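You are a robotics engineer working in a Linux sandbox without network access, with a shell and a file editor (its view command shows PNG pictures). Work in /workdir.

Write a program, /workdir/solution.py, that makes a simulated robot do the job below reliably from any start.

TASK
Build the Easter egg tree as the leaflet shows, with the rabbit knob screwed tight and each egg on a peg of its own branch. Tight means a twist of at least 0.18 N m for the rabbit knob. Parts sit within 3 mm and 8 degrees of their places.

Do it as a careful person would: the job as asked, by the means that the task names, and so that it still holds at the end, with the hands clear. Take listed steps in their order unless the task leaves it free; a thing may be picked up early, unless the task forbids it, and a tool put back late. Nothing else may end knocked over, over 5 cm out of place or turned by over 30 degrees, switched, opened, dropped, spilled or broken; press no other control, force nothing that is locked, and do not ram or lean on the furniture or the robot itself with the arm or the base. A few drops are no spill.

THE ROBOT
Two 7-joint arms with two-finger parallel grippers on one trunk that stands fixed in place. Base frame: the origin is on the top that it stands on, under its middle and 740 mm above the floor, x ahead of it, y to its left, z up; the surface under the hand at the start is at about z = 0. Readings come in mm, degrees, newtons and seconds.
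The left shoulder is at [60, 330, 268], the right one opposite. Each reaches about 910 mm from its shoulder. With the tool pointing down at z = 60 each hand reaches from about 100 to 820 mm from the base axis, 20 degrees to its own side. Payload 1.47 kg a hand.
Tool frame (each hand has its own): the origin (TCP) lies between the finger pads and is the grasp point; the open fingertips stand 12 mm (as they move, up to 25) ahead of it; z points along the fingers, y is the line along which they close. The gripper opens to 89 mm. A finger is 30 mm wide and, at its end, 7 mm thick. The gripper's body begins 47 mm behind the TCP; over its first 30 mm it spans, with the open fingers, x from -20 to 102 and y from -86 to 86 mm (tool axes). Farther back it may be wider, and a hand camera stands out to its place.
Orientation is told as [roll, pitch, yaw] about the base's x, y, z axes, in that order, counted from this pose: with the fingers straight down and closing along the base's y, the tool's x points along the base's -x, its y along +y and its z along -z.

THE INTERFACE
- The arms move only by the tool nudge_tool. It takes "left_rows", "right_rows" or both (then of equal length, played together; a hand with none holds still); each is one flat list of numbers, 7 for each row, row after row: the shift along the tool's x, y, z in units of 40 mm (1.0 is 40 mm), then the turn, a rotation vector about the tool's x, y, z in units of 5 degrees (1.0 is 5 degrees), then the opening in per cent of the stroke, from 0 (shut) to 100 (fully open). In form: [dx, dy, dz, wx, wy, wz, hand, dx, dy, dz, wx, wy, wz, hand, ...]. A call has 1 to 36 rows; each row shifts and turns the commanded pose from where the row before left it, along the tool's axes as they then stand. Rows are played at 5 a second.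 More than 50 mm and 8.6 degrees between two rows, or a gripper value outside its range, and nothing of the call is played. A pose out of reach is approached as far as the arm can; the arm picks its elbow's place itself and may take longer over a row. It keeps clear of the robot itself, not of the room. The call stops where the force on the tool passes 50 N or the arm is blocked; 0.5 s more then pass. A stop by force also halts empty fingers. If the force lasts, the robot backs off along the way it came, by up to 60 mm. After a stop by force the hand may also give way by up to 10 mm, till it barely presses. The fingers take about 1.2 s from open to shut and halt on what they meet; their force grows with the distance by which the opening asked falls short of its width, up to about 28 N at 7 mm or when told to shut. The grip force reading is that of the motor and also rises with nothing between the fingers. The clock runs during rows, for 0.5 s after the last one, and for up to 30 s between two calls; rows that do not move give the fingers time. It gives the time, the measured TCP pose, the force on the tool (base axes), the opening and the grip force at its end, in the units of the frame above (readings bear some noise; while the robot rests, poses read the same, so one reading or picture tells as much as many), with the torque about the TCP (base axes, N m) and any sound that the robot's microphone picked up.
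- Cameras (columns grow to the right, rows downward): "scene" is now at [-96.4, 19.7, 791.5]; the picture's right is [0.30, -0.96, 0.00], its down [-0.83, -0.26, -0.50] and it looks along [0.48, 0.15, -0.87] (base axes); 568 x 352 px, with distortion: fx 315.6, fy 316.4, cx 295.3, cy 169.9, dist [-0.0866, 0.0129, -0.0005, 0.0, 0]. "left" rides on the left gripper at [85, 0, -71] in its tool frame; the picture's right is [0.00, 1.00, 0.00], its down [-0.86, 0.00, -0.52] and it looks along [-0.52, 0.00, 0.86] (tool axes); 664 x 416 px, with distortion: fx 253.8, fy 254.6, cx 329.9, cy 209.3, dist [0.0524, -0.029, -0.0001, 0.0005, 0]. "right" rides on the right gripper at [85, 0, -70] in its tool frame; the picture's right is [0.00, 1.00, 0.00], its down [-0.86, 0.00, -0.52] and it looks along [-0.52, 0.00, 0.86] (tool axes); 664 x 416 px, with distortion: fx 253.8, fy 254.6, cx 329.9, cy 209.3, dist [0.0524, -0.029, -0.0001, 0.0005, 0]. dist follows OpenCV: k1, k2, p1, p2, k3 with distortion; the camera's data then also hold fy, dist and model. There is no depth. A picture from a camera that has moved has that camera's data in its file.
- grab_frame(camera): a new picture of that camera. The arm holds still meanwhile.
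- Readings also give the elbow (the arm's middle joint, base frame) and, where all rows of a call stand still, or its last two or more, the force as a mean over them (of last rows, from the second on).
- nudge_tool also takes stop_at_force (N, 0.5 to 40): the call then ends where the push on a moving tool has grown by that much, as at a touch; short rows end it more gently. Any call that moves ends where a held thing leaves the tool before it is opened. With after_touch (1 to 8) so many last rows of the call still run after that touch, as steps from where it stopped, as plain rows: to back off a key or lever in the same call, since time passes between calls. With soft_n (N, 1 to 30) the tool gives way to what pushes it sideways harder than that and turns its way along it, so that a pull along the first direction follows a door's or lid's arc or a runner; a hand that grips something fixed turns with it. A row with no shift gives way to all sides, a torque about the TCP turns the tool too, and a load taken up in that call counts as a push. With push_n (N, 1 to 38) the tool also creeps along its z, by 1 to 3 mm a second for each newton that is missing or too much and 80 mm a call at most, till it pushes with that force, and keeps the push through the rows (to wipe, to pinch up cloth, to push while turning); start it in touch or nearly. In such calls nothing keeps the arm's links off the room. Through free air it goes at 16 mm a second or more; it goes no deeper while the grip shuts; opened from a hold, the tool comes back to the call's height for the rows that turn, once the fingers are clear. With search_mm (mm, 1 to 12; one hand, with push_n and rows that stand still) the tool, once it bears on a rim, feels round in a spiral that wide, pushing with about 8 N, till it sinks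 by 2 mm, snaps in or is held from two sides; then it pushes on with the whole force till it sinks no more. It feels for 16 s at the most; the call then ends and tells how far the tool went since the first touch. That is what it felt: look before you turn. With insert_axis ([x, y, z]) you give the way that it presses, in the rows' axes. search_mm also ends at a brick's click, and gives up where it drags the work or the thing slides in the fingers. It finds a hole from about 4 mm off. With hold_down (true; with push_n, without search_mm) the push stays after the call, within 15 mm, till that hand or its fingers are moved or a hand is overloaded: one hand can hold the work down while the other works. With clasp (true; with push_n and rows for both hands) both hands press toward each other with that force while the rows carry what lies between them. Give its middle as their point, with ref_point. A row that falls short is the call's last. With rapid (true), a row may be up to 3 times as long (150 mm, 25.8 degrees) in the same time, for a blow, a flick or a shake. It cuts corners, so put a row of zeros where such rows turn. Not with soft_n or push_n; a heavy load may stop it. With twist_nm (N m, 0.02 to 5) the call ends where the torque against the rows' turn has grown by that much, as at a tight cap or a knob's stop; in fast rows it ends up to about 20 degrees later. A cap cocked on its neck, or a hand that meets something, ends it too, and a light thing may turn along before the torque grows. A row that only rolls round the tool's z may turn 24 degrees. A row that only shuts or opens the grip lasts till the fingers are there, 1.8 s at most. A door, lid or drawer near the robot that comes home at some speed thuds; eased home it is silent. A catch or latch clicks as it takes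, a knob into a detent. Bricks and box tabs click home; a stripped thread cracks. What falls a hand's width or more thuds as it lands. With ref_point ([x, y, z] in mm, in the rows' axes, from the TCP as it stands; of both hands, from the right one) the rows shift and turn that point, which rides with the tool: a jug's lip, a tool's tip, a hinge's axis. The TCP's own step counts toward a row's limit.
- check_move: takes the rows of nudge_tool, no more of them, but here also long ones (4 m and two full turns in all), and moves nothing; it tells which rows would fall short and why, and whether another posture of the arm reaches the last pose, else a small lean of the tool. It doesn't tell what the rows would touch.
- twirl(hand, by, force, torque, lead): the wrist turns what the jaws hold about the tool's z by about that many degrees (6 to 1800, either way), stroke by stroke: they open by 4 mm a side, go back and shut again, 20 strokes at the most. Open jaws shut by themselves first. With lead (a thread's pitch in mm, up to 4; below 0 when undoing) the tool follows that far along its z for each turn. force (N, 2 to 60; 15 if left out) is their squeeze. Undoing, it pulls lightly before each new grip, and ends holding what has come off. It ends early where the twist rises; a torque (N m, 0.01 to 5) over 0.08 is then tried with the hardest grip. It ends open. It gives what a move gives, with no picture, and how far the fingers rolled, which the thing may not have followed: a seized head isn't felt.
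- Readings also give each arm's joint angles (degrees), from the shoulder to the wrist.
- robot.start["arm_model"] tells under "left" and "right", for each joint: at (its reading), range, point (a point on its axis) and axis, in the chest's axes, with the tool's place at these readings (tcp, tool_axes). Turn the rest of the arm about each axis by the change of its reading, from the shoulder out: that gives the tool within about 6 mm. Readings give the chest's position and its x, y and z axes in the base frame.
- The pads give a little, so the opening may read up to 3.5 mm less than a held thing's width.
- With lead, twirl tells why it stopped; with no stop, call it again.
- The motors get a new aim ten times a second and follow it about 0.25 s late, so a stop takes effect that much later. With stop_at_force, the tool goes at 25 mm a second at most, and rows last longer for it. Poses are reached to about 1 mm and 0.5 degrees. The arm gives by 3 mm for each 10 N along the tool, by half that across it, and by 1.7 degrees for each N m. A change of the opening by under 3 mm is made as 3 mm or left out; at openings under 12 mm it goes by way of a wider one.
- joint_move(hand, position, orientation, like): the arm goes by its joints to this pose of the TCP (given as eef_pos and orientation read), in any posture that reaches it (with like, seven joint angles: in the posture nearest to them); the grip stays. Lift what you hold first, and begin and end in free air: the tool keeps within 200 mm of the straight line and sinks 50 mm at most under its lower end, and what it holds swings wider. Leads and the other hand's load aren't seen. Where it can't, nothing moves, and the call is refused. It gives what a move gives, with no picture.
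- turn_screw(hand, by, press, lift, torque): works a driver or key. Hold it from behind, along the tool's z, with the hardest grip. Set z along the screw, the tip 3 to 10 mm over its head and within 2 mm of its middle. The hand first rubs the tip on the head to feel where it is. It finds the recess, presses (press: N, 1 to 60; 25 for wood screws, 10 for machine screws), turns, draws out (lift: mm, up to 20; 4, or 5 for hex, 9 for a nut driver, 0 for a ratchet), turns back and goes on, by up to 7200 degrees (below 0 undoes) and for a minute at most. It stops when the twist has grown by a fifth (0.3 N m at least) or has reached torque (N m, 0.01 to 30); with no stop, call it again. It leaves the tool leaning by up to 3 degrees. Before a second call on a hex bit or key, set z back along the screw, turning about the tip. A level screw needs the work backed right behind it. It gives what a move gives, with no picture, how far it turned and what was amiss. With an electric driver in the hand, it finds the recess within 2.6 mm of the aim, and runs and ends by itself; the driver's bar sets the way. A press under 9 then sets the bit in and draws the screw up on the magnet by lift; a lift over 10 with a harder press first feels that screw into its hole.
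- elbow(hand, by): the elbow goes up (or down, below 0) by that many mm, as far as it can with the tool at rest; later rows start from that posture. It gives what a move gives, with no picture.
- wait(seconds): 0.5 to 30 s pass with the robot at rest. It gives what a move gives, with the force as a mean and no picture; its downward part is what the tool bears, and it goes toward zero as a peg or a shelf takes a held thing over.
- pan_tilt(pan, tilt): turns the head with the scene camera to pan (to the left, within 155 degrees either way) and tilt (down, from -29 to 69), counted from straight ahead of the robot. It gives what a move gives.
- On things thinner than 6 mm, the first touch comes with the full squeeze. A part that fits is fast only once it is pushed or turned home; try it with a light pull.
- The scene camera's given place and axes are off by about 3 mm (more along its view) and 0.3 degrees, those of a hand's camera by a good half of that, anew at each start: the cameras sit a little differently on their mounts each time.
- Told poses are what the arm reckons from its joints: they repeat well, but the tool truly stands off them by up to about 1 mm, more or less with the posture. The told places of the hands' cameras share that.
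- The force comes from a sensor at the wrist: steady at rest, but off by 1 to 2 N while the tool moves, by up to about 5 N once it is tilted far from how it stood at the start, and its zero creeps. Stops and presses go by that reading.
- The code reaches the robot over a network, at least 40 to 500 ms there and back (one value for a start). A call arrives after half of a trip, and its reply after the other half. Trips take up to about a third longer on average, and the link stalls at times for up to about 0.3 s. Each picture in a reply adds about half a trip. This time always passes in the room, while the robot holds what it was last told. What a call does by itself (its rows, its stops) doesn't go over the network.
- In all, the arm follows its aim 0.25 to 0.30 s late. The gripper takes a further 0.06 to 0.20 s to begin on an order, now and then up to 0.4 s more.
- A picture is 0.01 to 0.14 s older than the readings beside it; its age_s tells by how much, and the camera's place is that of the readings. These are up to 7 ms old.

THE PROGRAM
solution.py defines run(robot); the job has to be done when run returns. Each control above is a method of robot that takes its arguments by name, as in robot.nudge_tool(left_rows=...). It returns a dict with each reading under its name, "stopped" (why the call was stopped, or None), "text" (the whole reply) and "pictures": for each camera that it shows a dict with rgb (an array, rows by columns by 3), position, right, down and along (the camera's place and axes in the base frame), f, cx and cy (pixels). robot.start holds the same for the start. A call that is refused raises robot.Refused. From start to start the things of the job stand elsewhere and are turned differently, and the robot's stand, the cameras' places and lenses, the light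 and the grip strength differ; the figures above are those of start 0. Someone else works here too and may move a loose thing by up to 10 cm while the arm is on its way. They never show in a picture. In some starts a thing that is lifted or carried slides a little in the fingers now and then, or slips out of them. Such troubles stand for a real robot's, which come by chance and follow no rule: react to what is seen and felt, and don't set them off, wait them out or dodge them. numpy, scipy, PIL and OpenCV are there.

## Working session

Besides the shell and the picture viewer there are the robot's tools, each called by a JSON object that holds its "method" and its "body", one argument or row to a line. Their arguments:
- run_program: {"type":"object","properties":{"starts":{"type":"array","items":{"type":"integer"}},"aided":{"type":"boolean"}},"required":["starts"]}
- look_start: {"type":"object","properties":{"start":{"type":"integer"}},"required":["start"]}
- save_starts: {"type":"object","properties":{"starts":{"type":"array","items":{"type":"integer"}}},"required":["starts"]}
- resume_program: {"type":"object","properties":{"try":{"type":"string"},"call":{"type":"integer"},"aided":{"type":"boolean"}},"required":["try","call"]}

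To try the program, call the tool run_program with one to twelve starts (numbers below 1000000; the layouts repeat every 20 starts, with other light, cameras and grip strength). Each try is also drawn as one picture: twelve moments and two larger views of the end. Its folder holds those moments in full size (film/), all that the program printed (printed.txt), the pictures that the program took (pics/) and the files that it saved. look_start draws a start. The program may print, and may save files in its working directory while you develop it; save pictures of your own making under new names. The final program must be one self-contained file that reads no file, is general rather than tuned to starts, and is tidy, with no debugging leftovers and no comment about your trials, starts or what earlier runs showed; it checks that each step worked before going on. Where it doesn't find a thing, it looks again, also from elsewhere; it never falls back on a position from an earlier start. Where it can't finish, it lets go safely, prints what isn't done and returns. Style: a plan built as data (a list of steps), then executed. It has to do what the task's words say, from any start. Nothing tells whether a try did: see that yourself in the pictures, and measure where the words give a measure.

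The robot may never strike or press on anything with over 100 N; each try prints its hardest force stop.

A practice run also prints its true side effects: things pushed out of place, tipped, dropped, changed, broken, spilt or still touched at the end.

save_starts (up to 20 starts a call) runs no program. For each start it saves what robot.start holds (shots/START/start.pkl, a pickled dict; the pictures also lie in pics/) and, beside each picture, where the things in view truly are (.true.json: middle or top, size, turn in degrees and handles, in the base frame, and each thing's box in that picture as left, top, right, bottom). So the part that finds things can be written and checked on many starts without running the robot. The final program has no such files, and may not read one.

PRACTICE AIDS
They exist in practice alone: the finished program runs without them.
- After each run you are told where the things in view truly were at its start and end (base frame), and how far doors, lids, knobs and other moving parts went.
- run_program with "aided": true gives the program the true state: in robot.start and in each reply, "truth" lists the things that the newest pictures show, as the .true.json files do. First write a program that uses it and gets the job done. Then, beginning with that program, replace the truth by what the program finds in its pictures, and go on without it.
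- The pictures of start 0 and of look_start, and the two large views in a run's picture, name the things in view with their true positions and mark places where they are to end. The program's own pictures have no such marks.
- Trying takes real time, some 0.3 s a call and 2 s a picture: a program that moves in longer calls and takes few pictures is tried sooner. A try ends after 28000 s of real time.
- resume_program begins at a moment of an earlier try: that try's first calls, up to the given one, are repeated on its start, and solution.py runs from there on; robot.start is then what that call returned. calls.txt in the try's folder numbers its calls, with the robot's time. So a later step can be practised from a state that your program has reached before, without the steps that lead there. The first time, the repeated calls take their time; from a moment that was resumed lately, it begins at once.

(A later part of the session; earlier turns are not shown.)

```bash
cd /workdir/dev; cat p91_job.py; cat debug.py
```

```text
# ---------------------------------------------------------------- the job

# A step that is not `needed` only prepares: it is left out if it does not succeed, and repeated after a setback.
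Step = namedtuple("Step", "action place needed", defaults=(None, True))

PLAN = [
    Step("survey"),
    Step("site_foot", needed=False),
    Step("make_room", needed=False),
    Step("put_on", Place("longest branch", 40)),
    Step("put_on", Place("bead", 54)),
    Step("put_on", Place("long branch", 88, turn=90)),
    Step("put_on", Place("bead", 102)),
    Step("put_on", Place("short branch", 136)),
    Step("put_on", Place("bead", 150)),
    Step("put_on", Place("shortest branch", 184, turn=90)),
    Step("screw_on", Place("rabbit knob", BRANCH_THICKNESS, on="shortest branch")),
    *(Step("put_on", Place(colour + " egg", BRANCH_THICKNESS, on=branch, end=end))
      for colour, branch in zip(EGG_COLOURS, BRANCH_LENGTHS) for end in (1, -1)),
    Step("inspect"),
]

MOST_SETBACKS, MOST_SHIFTS, MOST_CATCHES = 8, 6, 12
# For each family of parts: the force at which it counts as stopped, and how high above its place it may then be.
SEATINGS = {"branch": (6, 4.0), "bead": (6, 4.0), "egg": (3, 4.0), "knob": (3, 7.0)}
CHAMFERS, LONG_LEVER = 5.0, 50.0
# A part that is held on the tool's axis is aimed a little away from the hand's camera.
AIM_TRIM = (-0.5, 0, 0)
# The knob is wound on till it is snug, and then tightened under a push that keeps the foot from turning along.
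SNUG, TIGHT, STEADYING_PUSH = 0.07, 0.27, 7
STROKE, MOST_STROKES, THREAD_LENGTH = 140, 22, 4 * 360


Catch = namedtuple("Catch", "offset depth push")


def likeliest_offset(catches):
    """Where a hole most likely slips over its tip, judging by where it has caught, how deep, and with what push.

    Both are chamfered: the better the aim, the deeper the part gets, and it is pushed toward the right place.
    """
    spots = np.array(list(itertools.product(np.linspace(-4, 4, 33), np.linspace(-4, 4, 33), [0])))
    offsets, depths, pushes = map(np.array, zip(*catches))
    ways = spots[:, None] - offsets
    distances = np.linalg.norm(ways, axis=-1)
    misses = depths - np.maximum(CHAMFERS - distances, 0)
    misses -= misses.sum(1, keepdims=True) / (len(catches) + 0.5)
    odds = 2 * (unit(ways) * np.tanh(pushes)).sum(-1) - 2 * np.exp(-2 * distances ** 2) - np.log1p(2 * misses ** 2)
    return spots[np.argmax(odds.sum(1) - np.linalg.norm(spots, axis=1) / 2)]


def describe(step):
    return " ".join([step.action.replace("_", " "), *([step.place.kind] if step.place else [])])


class Builder(Workplace):
    """Carries out a plan; each action is the method of that name."""

    def __init__(self, robot, plan):
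        super().__init__(robot)
        self.plan, self.done = plan, set()
        self.surveys = self.wound = 0

    def open_places(self):
        return [step.place for step in self.plan if step.place and step.place not in self.table.built]

    def missing(self):
        """Whether a part that is still needed has not been found."""
        needed = Counter(place.kind for place in self.open_places())
        return bool(needed - Counter(thing.kind for thing in self.table.loose)) or self.table.foot is None

    def in_place(self, place, view):
        """How well a view shows a part at its place, as a Sighting."""
        part = self.table.built.get(place) or Thing(place.kind, self.table.target(place))
        boxes = self.table.boxes(but=part)
        found = best_fit(fit(view, shifted(part.pose, height * Z), part.shape, (0.8, 0.8, 3, 0.5, 0.5, 2), boxes)
                         for height in (0, 3, 6)) or Fit(part.pose, 0.0, 0)
        return Sighting(Thing(part.kind, found.pose), found.support, *colour_match(view, found.pose, part.shape, boxes))

    def confirm(self, place, view):
        """Takes a part off the list of built ones if a view shows its place empty."""
        seen = self.in_place(place, view)
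        if seen.share > 0.4 and seen.colour < 0.2 and (place.end or not seen.support):
            del self.table.built[place]
            self.done = {done for done in self.done if done.place != place}
            raise Trouble(f"the {place.kind} is not at its place")

    def find_seat(self, hand, place):
        """Measures the held part and its place from one picture; gives the tool's pose with the part seated."""
        view = self.look(hand)
        self.measure_place(place, view)
        if not self.measure_load(hand, view):
            raise Trouble(f"the {place.kind} cannot be made out between the fingers")
        if place.kind in BRANCH_LENGTHS and pegs_shown(view.seen_from(hand.tool), hand.load) < 0.15:
            raise Trouble(f"the {place.kind} is upside down")
        seat = hand.holding_at(self.table.target(place))
        if abs(hand.load.pose[0, 3]) < 10:
            seat = shifted(seat, apply(spun(facing_of(seat)), AIM_TRIM))
        boxes = hand_boxes(hand.load.shape.width + FINGER_ROOM)
        if self.planner.obstacles(hand).gaps(straight(seat, tip_height(place) * Z), boxes).min() < -1:
            raise Trouble(f"the {place.kind} has slid too far between the fingers")
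        return seat

    def slide_down(self, hand, seat, mouth, force):
        """Lowers the part, slowly at the mouth of its hole; gives the height at which it stops and the push on it."""
        legs = [(mouth + 2, 3), (max(mouth - 7, 4), 0.8), (4, 5), (-0.5, 1.1)]
        free, height = hand.force, hand.tool[2, 3] - seat[2, 3]
        hand.feel([(shifted(seat, h * Z), stride) for h, stride in legs if h < height], force)
        return hand.tool[2, 3] - seat[2, 3], (hand.force - free) * (1, 1, 0)

    def bring_home(self, place):
        """Fetches a part, lowers it onto its post or peg and lets go; gives the hand and where it held the part.

        A part that catches on the tip is tried a little aside; one that binds farther down gives way to the push.
        A branch that is held far from its hole tilts each time, so it is pressed less and measured anew sooner.
        """
        tip, mouth = tip_height(place), mouth_height(place)
        hand, seat = self.fetch(place.kind, self.table.target(place), tip + HOVER), None
        force, seated = SEATINGS[hand.load.shape.family]
        force, patience = (3, 2) if abs(hand.load.pose[0, 3]) > LONG_LEVER else (force, 6)
        for _ in range(MOST_CATCHES // patience):
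            before, seat = seat, self.find_seat(hand, place)
            if before is None or flat_distance(before, seat) > 3:
                aside, catches = np.zeros(3), []
            hand.go(shifted(seat, aside + (tip + HOVER - 4) * Z), stride=8)
            hand.feel([(shifted(seat, aside + (tip + 5) * Z), 4)] * 2, 4)
            for _ in range(patience):
                height, push = self.slide_down(hand, shifted(seat, aside), mouth, force)
                if height < seated:
                    self.table.add(place)
                    return hand, hand.let_go().pose
                offset = (hand.tool - seat)[:3, 3] * (1, 1, 0)
                if mouth - height > CHAMFERS + 2:
                    aside = offset + unit(push) * min(1.2, np.linalg.norm(push))
                else:
                    catches.append(Catch(offset, mouth - height, push))
                    aside = likeliest_offset(catches)
                hand.go(shifted(hand.aim, 3 * Z), shifted(seat, aside + (height + 4) * Z), stride=3)
            hand.go(shifted(seat, (tip + HOVER) * Z), stride=15)
        raise Trouble(f"the {place.kind} does not go down to its place")

    def leave(self, hand, place):
        """Draws the open hand up and checks that the part stays."""
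        hand.shift((tip_height(place) + HOVER + 15) * Z)
        self.confirm(place, self.look(hand))

    def return_to(self, place):
        """Lowers a hand round a part that stands on the tree; gives the hand and the part's pose."""
        part = self.table.built[place]
        move = self.planner.best_move(part, fitting_grasps(part.kind), [part.pose], HOVER)
        if move is None:
            raise Trouble(f"no hand can reach the {part.kind}")
        self.approach(move)
        view = self.look(move.hand)
        self.measure_place(place, view)
        part.pose = self.table.target(place)
        self.confirm(place, view)
        offset = part.pose[:3, 3] - (move.pick @ inverse(move.grasp))[:3, 3]
        self.close_in(move, part, shifted(move.pick, offset + 3 * Z))
        return move.hand, part.pose

    def wind(self, hand, axis, height):
        """Turns the knob stroke by stroke, with the wrist in the middle of its range; tells whether it became tight."""
        ready = hand.chain.from_polar(*hand.chain.polar(axis)[:2], height, STROKE / 2, 0)
        for _ in range(MOST_STROKES):
            hand.go(ready)
            self.wound += STROKE
            if hand.twirl(STROKE, SNUG):
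                hand.go(ready)
                if hand.twist(STROKE, TIGHT, STEADYING_PUSH):
                    return True
        return False

    # ---- the actions

    def survey(self, _=None):
        """Looks from one place after another until all parts are found."""
        if self.table is None:
            self.find_table()
        self.table.observe(self.overview())
        views, self.surveys = self.viewpoints((0, 12, -12)[self.surveys % 3]), self.surveys + 1
        while self.missing() and (view := next(views, None)):
            self.table.observe(view)
        if self.missing():
            self.table.ghosts.clear()
        if self.table.foot is None:
            raise Trouble("the foot is not in sight")

    def site_foot(self, _):
        move = None if self.table.built else self.planner.foot_move()
        if move:
            self.shift_foot(move)

    def make_room(self, _):
        for _ in range(MOST_SHIFTS):
            move = next(filter(None, map(self.planner.shift_move, self.planner.in_the_way(self.open_places()))), None)
            if move is None:
                return
            self.shift(move)

    def put_on(self, place):
        if place not in self.table.built:
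            site = self.table.foot.pose
            hand, _ = self.bring_home(place)
            self.leave(hand, place)
            if flat_distance(site, self.table.foot.pose) > 15:
                raise Trouble("the foot has been moved")

    def screw_on(self, place):
        if place in self.table.built:
            hand, axis = self.return_to(place)
        else:
            (hand, axis), self.wound = self.bring_home(place), 0
        tight = self.wind(hand, axis, (self.table.target(place) @ fitting_grasps(place.kind)[0].pose)[2, 3] + 3)
        self.leave(hand, place)
        if not tight or self.wound < THREAD_LENGTH:
            raise Trouble(f"the {place.kind} does not go tight on its seat")

    def inspect(self, _):
        view = self.overview()
        for place in [place for place in self.table.built if place.end]:
            self.confirm(place, view)

    # ---- getting through the plan

    def recover(self, step):
        """Gets the hand free and empty after a setback, and looks at everything anew."""
        if self.move:
            hand, place = self.move.hand, step.place
            self.withdraw(hand)
            view = self.look(hand)
            if place and place not in self.table.built and not hand.load:
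                seen = self.in_place(place, view)
                if seen.share > 0.4 and seen.support > 0.6 and seen.contrast > 0.4:
                    self.table.add(place)
            self.table.observe(view)
            if hand.load:
                self.set_aside(hand)
            self.planner.failed.append(self.move)
            self.move = None
        self.survey()
        self.done = {done for done in self.done if done.needed}

    def carry_out(self):
        """Takes the steps in their order, each again after a setback; gives those that are not done."""
        setbacks, upset = Counter(), False
        while (to_do := [step for step in self.plan if step not in self.done]) and setbacks[to_do[0]] <= MOST_SETBACKS:
            step = to_do[0]
            try:
                if upset:
                    self.recover(step)
                else:
                    if step.needed or setbacks[step] < MOST_SETBACKS / 2:
                        getattr(self, step.action)(step.place)
                        print("Done:", describe(step))
                    self.done.add(step)
                    self.move = None
                upset = False
            except Trouble as trouble:
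                print(f"Setback in step '{describe(step)}': {trouble}")
                setbacks[step] += 1
                upset = True
        return to_do

    def stand_back(self):
        """Sets down what is still held, straight down if there is no better way, and takes the hands away."""
        for hand, action in itertools.product(self.by_height() if self.table else (), ("set_aside", "lower", "park")):
            try:
                if action == "park" or hand.load:
                    self.withdraw(hand)
                    getattr(self, action)(hand)
            except Trouble as trouble:
                print("While standing back:", trouble)


def run(robot):
    builder = Builder(robot, PLAN)
    not_done = builder.carry_out()
    if not_done:
        builder.stand_back()
        print("Not done:", "; ".join(describe(step) for step in not_done))


# ================= DEBUG LAYER (development only)
import time, pickle
from PIL import Image
np.set_printoptions(suppress=True, precision=2, linewidth=200)
DBG = {"n": 0, "last": None, "truth": [], "t": 0, "fit": None}
def _show(T): return np.r_[T[:3, 3], Rotation.from_matrix(T[:3, :3]).as_euler("xyz", degrees=True)]
class _Spy:
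    def __init__(s, robot): s._r = robot; s.start = robot.start; s.Refused = robot.Refused
    def __getattr__(s, name):
        def f(**kw):
            DBG["n"] += 1
            try: r = getattr(s._r, name)(**kw)
            except s._r.Refused as e:
                print("  #%d %s REFUSED %s" % (DBG["n"], name, e)); raise
            DBG["t"] = r.get("t", DBG["t"])
            if name == "grab_frame": DBG["pic"] = DBG["n"]; DBG["truth"] = r.get("truth") or []; print("  #%d picture %s" % (DBG["n"], kw["camera"])); return r
            if name == "check_move": print("  #%d check" % DBG["n"], r["text"][:200]); return r
            side = kw.get("hand") or ("left" if "left_rows" in kw else "right")
            n = len(kw.get(side + "_rows", [])) // 7
            extra = [l for l in r["text"].split("\n") if not l.startswith(("left_", "right_", "chest", "head", "t:", "left joints allow", "right joints allow")) and l.strip()]
            extra = " | ".join(extra).replace("the force on the tool changed by as much as was asked; the commanded pose now lies on the row's line, as far along as the tool got", "TOUCH")
            print("  #%d t=%.0f %s %s n=%d %s p=%s o=%s F=%s M=%s w=%s q=%s %s" % (DBG["n"], r["t"], name[:5], side[0], n, {k: v for k, v in kw.items() if k not in ("hand", "position", "orientation", "like") and "rows" not in k} or "",
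                  r[side + "_eef_pos"], r[side + "_orientation"], r[side + "_force"], r[side + "_moment"], r[side + "_gripper_width"], [round(x) for x in r[side + "_joint angles"]], extra[:400]))
            if extra and "TOUCH" not in extra: print("* #%d %s" % (DBG["n"], extra[:260]))
            return r
        return f
def _wrap(cls, name, before=None, after=None):
    f = getattr(cls, name)
    def g(*a, **k):
        if before: before(*a, **k)
        r = f(*a, **k)
        if after: after(r, *a, **k)
        return r
    setattr(cls, name, g)
def _overlay(view, items, tag):
    S = 2
    im = cv2.resize((255 * (view.rgb / 255) ** .8).astype(np.uint8), None, fx=S, fy=S, interpolation=cv2.INTER_CUBIC)
    for T, shape, boxes in items:
        for p in shape.pieces:
            if not p.sharp: continue
            pts, n, sh = visible_outline(view, T, p, [*boxes, *([] if shape.spins is ALL_ROUND else [(m, h - .8) for m, h in moved_boxes(T, shape.boxes)])])
            for (u, v) in view.project(pts): cv2.circle(im, (int(((u + .5) * S - .5) * 16), int(((v + .5) * S - .5) * 16)), 10, (255, 0, 0), -1, cv2.LINE_AA, 4)
    Image.fromarray(im).rotate(180 if view.focal[0] < 290 else 0).save("d%03d_%s.jpg" % (DBG.get("pic", 0), tag), quality=85)
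def _near(kind, p):
    c = [t for t in DBG["truth"] if kind.split()[0] + " " in t["name"] + " " and kind.split()[-1] in t["name"]]
    return min(c, key=lambda t: np.linalg.norm(t["centre"] - p)) if c else None
def _fitnote(): return "none" if DBG["fit"] is None else "s=%.2f n=%d k=%d" % (DBG["fit"].support, DBG["fit"].count, DBG["k"])
_best_fit = best_fit
def best_fit(fits, *a):
    DBG["k"] = 0
    def counted():
        for f in fits: DBG["k"] += 1; yield f
    DBG["fit"] = _best_fit(counted(), *a); return DBG["fit"]
def _before_load(b, hand, view): DBG["load0"] = hand.load.pose.copy()
def _after_load(r, b, hand, view):
    tool = hand.tool; T = tool @ hand.load.pose
    c = apply(T, (0, 0, hand.load.shape.height / 2)); t = _near(hand.load.kind, c)
    d = np.r_[hand.load.pose[:3, 3] - DBG["load0"][:3, 3], turn_between(DBG["load0"], hand.load.pose)]
    print(" L #%d load" % DBG["n"], _fitnote(), "moved", d.round(1), "err", None if t is None else ((c - t["centre"]) @ spun(facing_of(tool))[:3, :3]).round(1), None if t is None else "tilt %s vs %.1f" % (t["tilt"], angle(T[:3, 2], Z)))
    _overlay(view, [(T, hand.load.shape, b.table.boxes())], "load")
def _after_refine(r, b, thing, view, *a, **k):
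    t = _near(thing.kind, thing.middle)
    print(" R #%d" % DBG["n"], thing.kind, _fitnote(), *([] if r is None else ["moved", (r[:2, 3] - thing.pose[:2, 3]).round(1), round(wrapped(heading(r[:3, 0]) - heading(thing.pose[:3, 0])), 1)]),
          *([] if r is None or t is None else ["err", (r[:2, 3] - t["centre"][:2]).round(1), round((heading(r[:3, 0]) - t["yaw"] + 90) % 180 - 90, 1)]))
    _overlay(view, [(DBG["fit"].pose if DBG["fit"] else thing.pose, thing.shape, b.table.boxes(but=thing) + [x for h in b.hands if h.load for x in moved_boxes(h.tool, h.load.boxes)])], thing.kind.split()[0])
def _after_in_place(r, b, place, view):
    print(" C #%d" % DBG["n"], place.kind, _fitnote(), "colour %.2f contrast %.2f share %.2f dz %.1f" % (r.colour, r.contrast, r.share, r.thing.pose[2, 3] - b.table.target(place)[2, 3]))
    if view.focal[0] < 290: _overlay(view, [(r.thing.pose, r.thing.shape, b.table.boxes(but=b.table.built.get(place)))], "in")
def _after_observe(r, tb, view, *a):
    print("   seen", "; ".join("%s %.1f %.1f%s" % (t.kind, *t.middle[:2], "" if t.upright else " lying") for t in r))
def _before_approach(b, m):
    print(" PICK #%d t=%.0f" % (DBG["n"], DBG["t"]), m.thing.kind, m.thing.middle.round(), f"{m.hand.side} c={m.cost:.1f} off={m.grasp[0,3]:.0f} lean={lean_of(m.grasp):.0f} roll={m.hand.chain.polar(m.pick)[3]:.0f}>{m.hand.chain.polar(m.place)[3]:.0f} J3={m.posture[2]:.0f} aside={m.aside} to", m.place[:3, 3].round())
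def _dumps(tb): return dict(foot=tb.foot and (tb.foot.pose.copy(), tb.foot.distance), built=[(tuple(p), t.pose.copy()) for p, t in tb.built.items()], loose=[(t.kind, t.pose.copy(), t.distance) for t in tb.loose], ghosts=[(t.kind, t.pose.copy(), t.distance) for t in tb.ghosts])
def _after_look(v, b, hand=None):
    if b.table: pickle.dump(dict(camera=v.camera, tool=hand.tool if hand else None, screens=v.screens, tone=v.table_tone, side=hand.side if hand else "scene", load=(hand.load.kind, hand.load.pose) if hand and hand.load else None,
                     leaflet=b.table.leaflet, things=[(t.kind, t.pose, t in b.table.loose) for t in b.table.things()], table=_dumps(b.table), truth=DBG["truth"]), open("v%03d.pkl" % DBG["pic"], "wb"))
def _after_line_up(r, *a): DBG["seat"] = r
def _after_slide(r, b, h, *a):
    R = spun(facing_of(h.tool))[:3, :3]; print(" D #%d" % DBG["n"], "home" if r[0] < SEATINGS[h.load.shape.family][1] else "CATCH", ((h.tool - DBG["seat"])[:3, 3] @ R).round(1), (r[1] @ R).round(1)[:2] if DBG["touch"] else "free")
def _after_feel(r, h, *a): DBG["touch"] = r
def _after_play(r, h, *a, **k): print("      lag", h.tool[:3, 3] - h.aim[:3, 3], turn_between(h.aim, h.tool))
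_wrap(Workplace, "measure_load", _before_load, _after_load)
_wrap(Workplace, "refined", None, _after_refine)
_wrap(Builder, "in_place", None, _after_in_place)
_wrap(Builder, "slide_down", None, _after_slide)
_wrap(Builder, "find_seat", None, _after_line_up)
_wrap(Hand, "feel", None, _after_feel)
_wrap(Table, "observe", None, _after_observe)
_wrap(Workplace, "approach", _before_approach)
_wrap(Hand, "play", None, _after_play)
_wrap(Workplace, "look", None, _after_look)
class _P(pickle.Pickler):
    def persistent_id(s, o): return "robot" if isinstance(o, _Spy) else None
def _saver(name):
    def save(b, *a):
        with open("state%03d.pkl" % DBG["n"], "wb") as f: _P(f).dump((b, name))
        print(" STATE", DBG["n"], name)
    return save
for _name in ("site_foot", "make_room", "put_on", "screw_on", "inspect", "recover"): _wrap(Builder, _name, _saver(_name))
def _resume(robot, folder, n):
    class U(pickle.Unpickler):
        def persistent_load(s, k): return robot
        def find_class(s, m, name): return globals()[name] if name in ("Builder", "Hand", "Chain", "Table", "Planner", "Thing", "Shape", "Piece", "View", "Move", "Step", "Place", "Grasp", "Obstacles") else super().find_class(m, name)
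    b, name = U(open(f"/workdir/runs/{folder}/state{n:03d}.pkl", "rb")).load(); DBG["n"] = n
    for t in [*b.table.things(), *(h.load for h in b.hands if h.load)]: t.shape = SHAPES[t.kind]
    b.plan = PLAN; b.__dict__.setdefault("wound", 0)
    for h in b.hands:
        if "correction" in h.__dict__: h.mount = h.mount @ h.__dict__.pop("correction")
    if name == "recover": b.recover(next(s for s in b.plan if s not in b.done))
    return b
_run = run
def run(robot):
    import contextlib, io, sys, types
    sys.modules.setdefault(__name__, types.ModuleType(__name__)).__dict__.update(globals())
    t0 = time.process_time()
    import faulthandler; DBG["wd"] = open("watchdog.txt", "w"); faulthandler.dump_traceback_later(2600, exit=True, file=DBG["wd"])
    with open("log.txt", "w", buffering=1) as f:
        try:
            with contextlib.redirect_stdout(f): _run(_Spy(robot))
        finally:
            faulthandler.cancel_dump_traceback_later()
            lines = open("log.txt").read().split("\n")
            print("\n".join(l[:200] for l in lines if l and not l.startswith((" ", "Done", "* "))))
            print(sum(l.startswith("Done") for l in lines), "steps done; t=%.0f cpu=%.0f" % (DBG["t"], time.process_time() - t0))
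```

```bash
cd /workdir/runs; ls -d *_start9 *_start29 *_start49 *_start69 *_start89 *_start109 *_start129 2>/dev/null; for d in $(ls -d *_start29 *_start49 *_start69 *_start89); do echo == $d; grep -h "Setback\|Not done" $d/printed.txt | cut -c1-200; [ -f $d/log.txt ] && grep "PICK.*purple" $d/log.txt; done; ls 042_start149/pics | tail -40; cat /workdir/dev/t_plan.py; cat /workdir/dev/ends.py; cat /workdir/dev/p4_hand.py | head -70
```

```text
023_start29
027_start49
031_start69
034_start89
035_start29
== 023_start29
Setback in step 'thread shortest branch': the fingers did not close on the shortest branch
Setback in step 'peg purple egg': the left hand did not arrive: stopped in row 3 (left hand): the arm was blocked (arm near the robot's body); the commanded pose is now the measured one
Setback in step 'peg purple egg': the right hand did not arrive: out of reach
 PICK #328 t=1074 purple egg [ 361. -338.   22.] right c=2.7 off=0 lean=-0 roll=-28>-36 J3=-0 aside=60 to [297. -33. 234.]
 PICK #349 t=1129 purple egg [ 159. -334.   22.] left c=6.4 off=8 lean=30 roll=96>75 J3=0 aside=135 to [407. -31. 232.]
 PICK #361 t=1167 purple egg [ 160. -333.   22.] right c=9.0 off=8 lean=30 roll=-12>-12 J3=-0 aside=60 to [407. -31. 232.]
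 PICK #380 t=1213 purple egg [ 280. -260.   22.] left c=0.9 off=0 lean=-0 roll=10>16 J3=0 aside=60 to [400. -35. 234.]
== 027_start49
Setback in step 'put on bead': the fingers did not close on the bead
Setback in step 'put on purple egg': the fingers did not close on the purple egg
Setback in step 'put on purple egg': the right hand did not arrive: out of reach
 PICK #360 t=959 purple egg [ 359. -336.   22.] right c=2.7 off=0 lean=-0 roll=-29>-36 J3=0 aside=60 to [298. -32. 234.]
 PICK #378 t=1000 purple egg [ 161. -331.   22.] left c=6.4 off=8 lean=30 roll=96>75 J3=0 aside=135 to [405. -28. 232.]
 PICK #394 t=1039 purple egg [ 162. -333.   22.] right c=8.9 off=8 lean=30 roll=-12>-12 J3=0 aside=60 to [405. -28. 232.]
 PICK #414 t=1076 purple egg [ 280. -260.   22.] left c=0.9 off=0 lean=-0 roll=10>16 J3=0 aside=60 to [398. -32. 234.]
== 031_start69
Setback in step 'put on long branch': the long branch slipped out of the left hand
Setback in step 'put on blue egg': the blue egg is not where it was seen
Setback in step 'put on purple egg': the left hand did not arrive: out of reach
 PICK #340 t=902 purple egg [ 360. -338.   22.] right c=2.7 off=0 lean=-0 roll=-29>-35 J3=-0 aside=60 to [296. -37. 234.]
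 PICK #358 t=941 purple egg [ 159. -333.   22.] left c=6.4 off=8 lean=30 roll=96>74 J3=0 aside=135 to [406. -34. 232.]
 PICK #380 t=988 purple egg [ 205. -210.   22.] left c=1.0 off=0 lean=-0 roll=15>15 J3=0 aside=135 to [399. -37. 234.]
== 034_start89
Setback in step 'put on short branch': the hand touched something beside the short branch
Setback in step 'put on purple egg': the left hand did not arrive: stopped in row 2 (left hand): the arm was blocked (arm near the robot's body); the commanded pose is now the measured one
Setback in step 'put on purple egg': the right hand did not arrive: out of reach
== 035_start29
Setback in step 'put on longest branch': the longest branch slipped out of the right hand
Setback in step 'put on bead': the fingers did not close on the bead
Setback in step 'put on long branch': the long branch slipped out of the left hand
Setback in step 'put on long branch': the fingers did not close on the long branch
Setback in step 'put on long branch': the long branch is not where it was seen
Setback in step 'put on short branch': the short branch slipped out of the right hand
425_left.json
425_left.png
427_left.json
427_left.png
433_scene.json
433_scene.png
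437_right.json
437_right.png
440_right.json
440_right.png
444_scene.json
444_scene.png
448_right.json
448_right.png
450_right.json
450_right.png
454_scene.json
454_scene.png
459_left.json
459_left.png
462_left.json
462_left.png
467_scene.json
467_scene.png
471_right.json
471_right.png
477_right.json
477_right.png
479_right.json
479_right.png
486_scene.json
486_scene.png
490_left.json
490_left.png
496_left.json
496_left.png
502_left.json
502_left.png
506_scene.json
506_scene.png
from t_det2 import *
class Fake:
    class Refused(Exception): pass
    def __init__(s,st): s.start=st
KNOB={}
def world(i):
    st=pickle.load(open(f'../shots/{i}/start.pkl','rb'));V=views_of(st)
    tb=Table(find_leaflet(V.values()))
    for v in V.values(): tb.observe(v)
    knob=[t for t in tb.loose if t.kind=='rabbit knob' and not t.upright]
    tb.loose=[];tb.foot=None
    for t in truth_of(i):
        k=kind_of(t['name']);T=spun(t['yaw'],(*t['centre'][:2],0))
        if k=='foot': tb.foot=Thing(k,T)
        elif k=='rabbit knob':
            if not knob: knob=[Thing(k,lying(SHAPES[k],(*t['centre'][:2],0),t['yaw']))]
        else: tb.loose.append(Thing(k,T))
    if not knob: knob=[Thing('rabbit knob',lying(SHAPES['rabbit knob'],{15:(490,171,0),9:(215,-395,0)}.get(i,(300,0,0)),0))]
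    tb.loose+=knob
    r=Fake(st);return tb,[Hand(r,'left'),Hand(r,'right')]
def desc(m): return f"{m.hand.side[0]} c={m.cost:.1f} off={m.grasp[0,3]:.0f} lean={lean_of(m.grasp):.0f} roll={m.hand.chain.polar(m.pick)[3]:.0f}>{m.hand.chain.polar(m.place)[3]:.0f} J3={m.posture[2]:.0f} aside={m.aside}"
def run(i,verbose=True,jitter=None):
    tb,hands=world(i);P=Planner(tb,hands);out=[];B=Builder.__new__(Builder);B.table,B.planner,B.plan,B.hands=tb,P,PLAN,hands;t0=time.time()
    if jitter: jitter(tb)
    m=P.foot_move()
    if m:
        T=m.place@inverse(m.grasp);out.append(f'  SHIFT foot {tb.foot.pose[:2,3].round()} {heading(tb.foot.pose[:3,0]):.0f} room {P.site_room(tb.foot.pose):.0f} -> {T[:2,3].round()} {heading(T[:3,0]):.0f} room {P.site_room(T):.0f} {desc(m)}');tb.move_tree(Thing('foot',T))
    for rep in range(6):
        t=time.time();m=next(filter(None,map(P.shift_move,P.in_the_way(B.open_places()))),None)
        if not m: break
        out.append(f'  SHIFT early {m.thing.kind} {m.thing.middle[:2].round()} -> {m.place[:2,3].round()} {desc(m)} {time.time()-t:.1f}s');m.thing.pose=m.place@inverse(m.grasp)
    for place in [s.place for s in PLAN if s.place]:
        k,T,rise=place.kind,tb.target(place),tip_height(place)+HOVER
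        for rep in range(4):
            t=time.time()
            c=[x for x in tb.loose if x.kind==k]
            if not c: out.append(f'{k}: none');break
            ms=[m for m in (P.best_move(x,fitting_grasps(k),[T],rise) for x in c if x.upright) if m]
            if ms:
                m=min(ms,key=lambda m:m.cost);tb.loose.remove(m.thing);out.append(f'{k}: {desc(m)} {time.time()-t:.1f}s'+' SLOW'*(time.time()-t>8));break
            m=next(filter(None,(P.shift_move(x,T,rise) for x in c)),None)
            if not m: out.append(f'{k}: FAIL {[x.middle.round() for x in c]} {time.time()-t:.1f}s');tb.loose.remove(c[0]);break
            out.append(f'  SHIFT {k} {m.thing.middle[:2].round()} -> {m.place[:2,3].round()} {desc(m)} {time.time()-t:.1f}s');m.thing.pose=m.place@inverse(m.grasp)
        tb.built[place]=Thing(k,T)
    print('start',i,round(time.time()-t0),'s');print('\n'.join(o for o in out if verbose or 'SHIFT' in o or 'FAIL' in o or 'none' in o or 'SLOW' in o or float(o.split('c=')[1].split()[0])>10),flush=True)
if __name__=='__main__':
    for i in map(int,[a for a in sys.argv[1:] if a!='-v'] or range(20)): run(i,'-v' in sys.argv)

# ================= end-to-end grasp tests (development only)
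def _lay(b, thing, poses, grasps):
    m = b.planner.best_move(thing, grasps, poses, SET_DOWN_RISE)
    print("TEST lay", thing.kind, m is not None)
    if m: b.shift(m)
    return m
def _carry(b):
    b.find_table(); b.table.observe(b.overview())
    for kind in TEST_KINDS:
        try:
            get = lambda: next(t for t in b.table.loose if t.kind == kind and not t.upright)
            t = min((t for t in b.table.loose if t.kind == kind), key=lambda t: np.linalg.norm(t.middle[:2] - (380, 0)))
            _lay(b, t, b.planner.resting_poses(t, False), [grasp(t.shape, max(t.shape.middle, 18), 3, -55)])
            t = get(); b.look_closer(t)
            t = get(); lf = b.table.leaflet
            ends = [g for g in handling_grasps(t, False) if abs(g.pose[2, 1]) > .7]
            spots = [lying(t.shape, (lf[0] - t.shape.width / 2 - 0.5, lf[1] + y, 0), d) for y in (-170, 170, -110, 110, 0) for d in (90, -90)]
            spots = [T for T in spots if b.planner.obstacles(but=t).gaps([shifted(T, (-12, 0, 12))], t.shape.boxes).min() > 11]
            _lay(b, t, spots, ends)
            where = get().middle; b.table.loose.remove(get())
            b.table.observe(b.overview())
            print("TEST truth", [(x["name"], x["centre"], x.get("tilt")) for x in DBG["truth"] if x.get("tilt", 0) > 20])
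            for k in range(4):
                t = min((x for x in b.table.loose if x.kind == kind), key=lambda x: np.linalg.norm(x.middle - where)); print("TEST at", t.middle, t.pose[:3, 2], t.distance)
                m = b.planner.shift_move(t)
                if m is None: b.look_closer(t); continue
                print("TEST shift", span(t.shape, m.grasp), abs(m.grasp[2, 1]))
                try: b.shift(m)
                except Trouble as e: print("TEST trouble", e); b.recover(PLAN[0]); continue
                where = b.table.loose[-1].middle
                if b.table.loose[-1].upright: break
        except (Trouble, StopIteration, AttributeError, ValueError) as e:
            print("TEST trouble", repr(e))
            b.recover(PLAN[0])
    b.park_both()
    return []
TEST_KINDS = ["yellow egg", "bead"]
Builder.carry_out = _carry
Builder.survey = lambda b: None
# ---------------------------------------------------------------- the gripper

FULL_OPENING = 88.8
CAMERA_PLACE = (85.0, 0.0, -71.0)


def fingertip(opening):
    """How far the fingertips stand ahead of the TCP; they swing on 55 mm links."""
    return 12 + 55 * (math.sqrt(1 - (0.645 - (FULL_OPENING - opening) / 110) ** 2) - 0.764)


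def finger_boxes(opening, margin=0.0):
    """Fingers and their links, in the tool's frame."""
    half, tip = opening / 2, fingertip(opening)
    spans = [((-15, half, tip - 40), (15, half + 7, tip)), ((-12, half, tip - 42), (12, half + 12.5, tip - 8)),
             ((-13, min(half - 3, 14), -50), (13, half + 16, tip - 36 - 0.09 * opening)),
             ((-8, half, -62 - 0.25 * opening), (8, min(half + 50, 87), tip - 50 - 0.05 * opening))]
    boxes = [box(np.multiply(low, (1, side, 1)), np.multiply(high, (1, side, 1)))
             for low, high in spans for side in (-1, 1)]
    return [(middle, half_size + margin) for middle, half_size in boxes]


BODY_BOXES = [box((-21, -52, -62), (21, 52, -47)), box((-26, -52, -90), (26, 52, -62)),
              box((-38, -50, -190), (38, 50, -90)), box((-57, -16, -113), (-30, 16, -79))]
CAMERA_BOXES = [(pose((93, 0, -82), turn((0, -31, 0))), np.array([14.0, 15.0, 13.0])),
                (pose((60, 0, -104), turn((0, -31, 0))), np.array([30.0, 6.0, 6.0]))]
HAND_BALLS = np.array([(0, 0, -15, 75), (0, 0, -100, 75), (85, 0, -85, 50)])

# Straight edges of the fully open finger that stand out against the room, as the hand's camera sees them.
FINGER_EDGES = [((-13.94, 44.4, -12.1), (-13.94, 44.4, 8.9)), ((-12.2, 44.4, 10.43), (10.8, 44.4, 10.43)),
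                ((15.42, 52.02, 10.4), (15.42, 52.02, 4.9)), ((15.42, 46.7, 10.43), (15.42, 50.0, 10.43)),
                ((15.42, 52.75, -2.1), (15.42, 52.75, -20.1))]


def match_fingers(view, T, opening, reach):
    """The dark-to-light steps near the edges of the open fingers, with the tool at pose T."""
    points, normals = [], []
    for side, (a, b) in itertools.product((-1, 1), FINGER_EDGES):
        line = (np.linspace(a, b, 4 + int(math.dist(a, b) / 2)) + (0, (opening - FULL_OPENING) / 2, 0)) * (1, side, 1)
        ends = view.project(apply(T, [line[0], line[-1], (0, 47 * side, 2)]))
        normal = unit(ends[1] - ends[0])[::-1] * (1, -1)
        points.append(line)
        normals.append(np.tile(normal * np.sign(normal @ (ends[0] - ends[2])), (len(line), 1)))
    points, normals = np.concatenate(points), np.concatenate(normals)
    pixels = view.project(apply(T, points))
    if reach > 3:
        pads = view.project(apply(T, [(x, y, 0) for x in (-6, 0, 6) for y in (-44, 44)]))
        dark = np.clip((np.median(view.sample(view.light, pads)) + 0.75 - view.light) / 0.6, 0, 1)
        offsets, weights = colour_edges(view, pixels, normals, dark, reach, 9)
    else:
        offsets, weights = sharp_edges(view, pixels, normals, reach)
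    return Match(points, pixels + offsets[:, None] * normals, normals, weights, reach)


def calibrate(view, tool, opening):
    """The true pose of a hand's camera in the tool's frame, found from the open fingers.

    The told place is least sure along the line of sight, so the search begins at several places.
    """
    own, told = view.seen_from(view.camera), inverse(view.camera) @ tool
    sigma, pivot = np.array([1.3, 1.3, 3.0, 0.12, 0.12, 0.12]), inverse(told)[:3, 3]
    fits = [Fit(shifted(told, by), 0.0, 0) for by in itertools.product((0, 3, -3), (0, 3, -3), (0, 4, -4, 8, -8))]
    for reach in (6, 4, 2.5, 1.5, 1.5):
        fits = [settle(own, T, told, [match_fingers(own, T, opening, reach)], sigma, pivot) for T, _, _ in fits]
    return inverse(max(fits, key=lambda found: found.support).pose)
```

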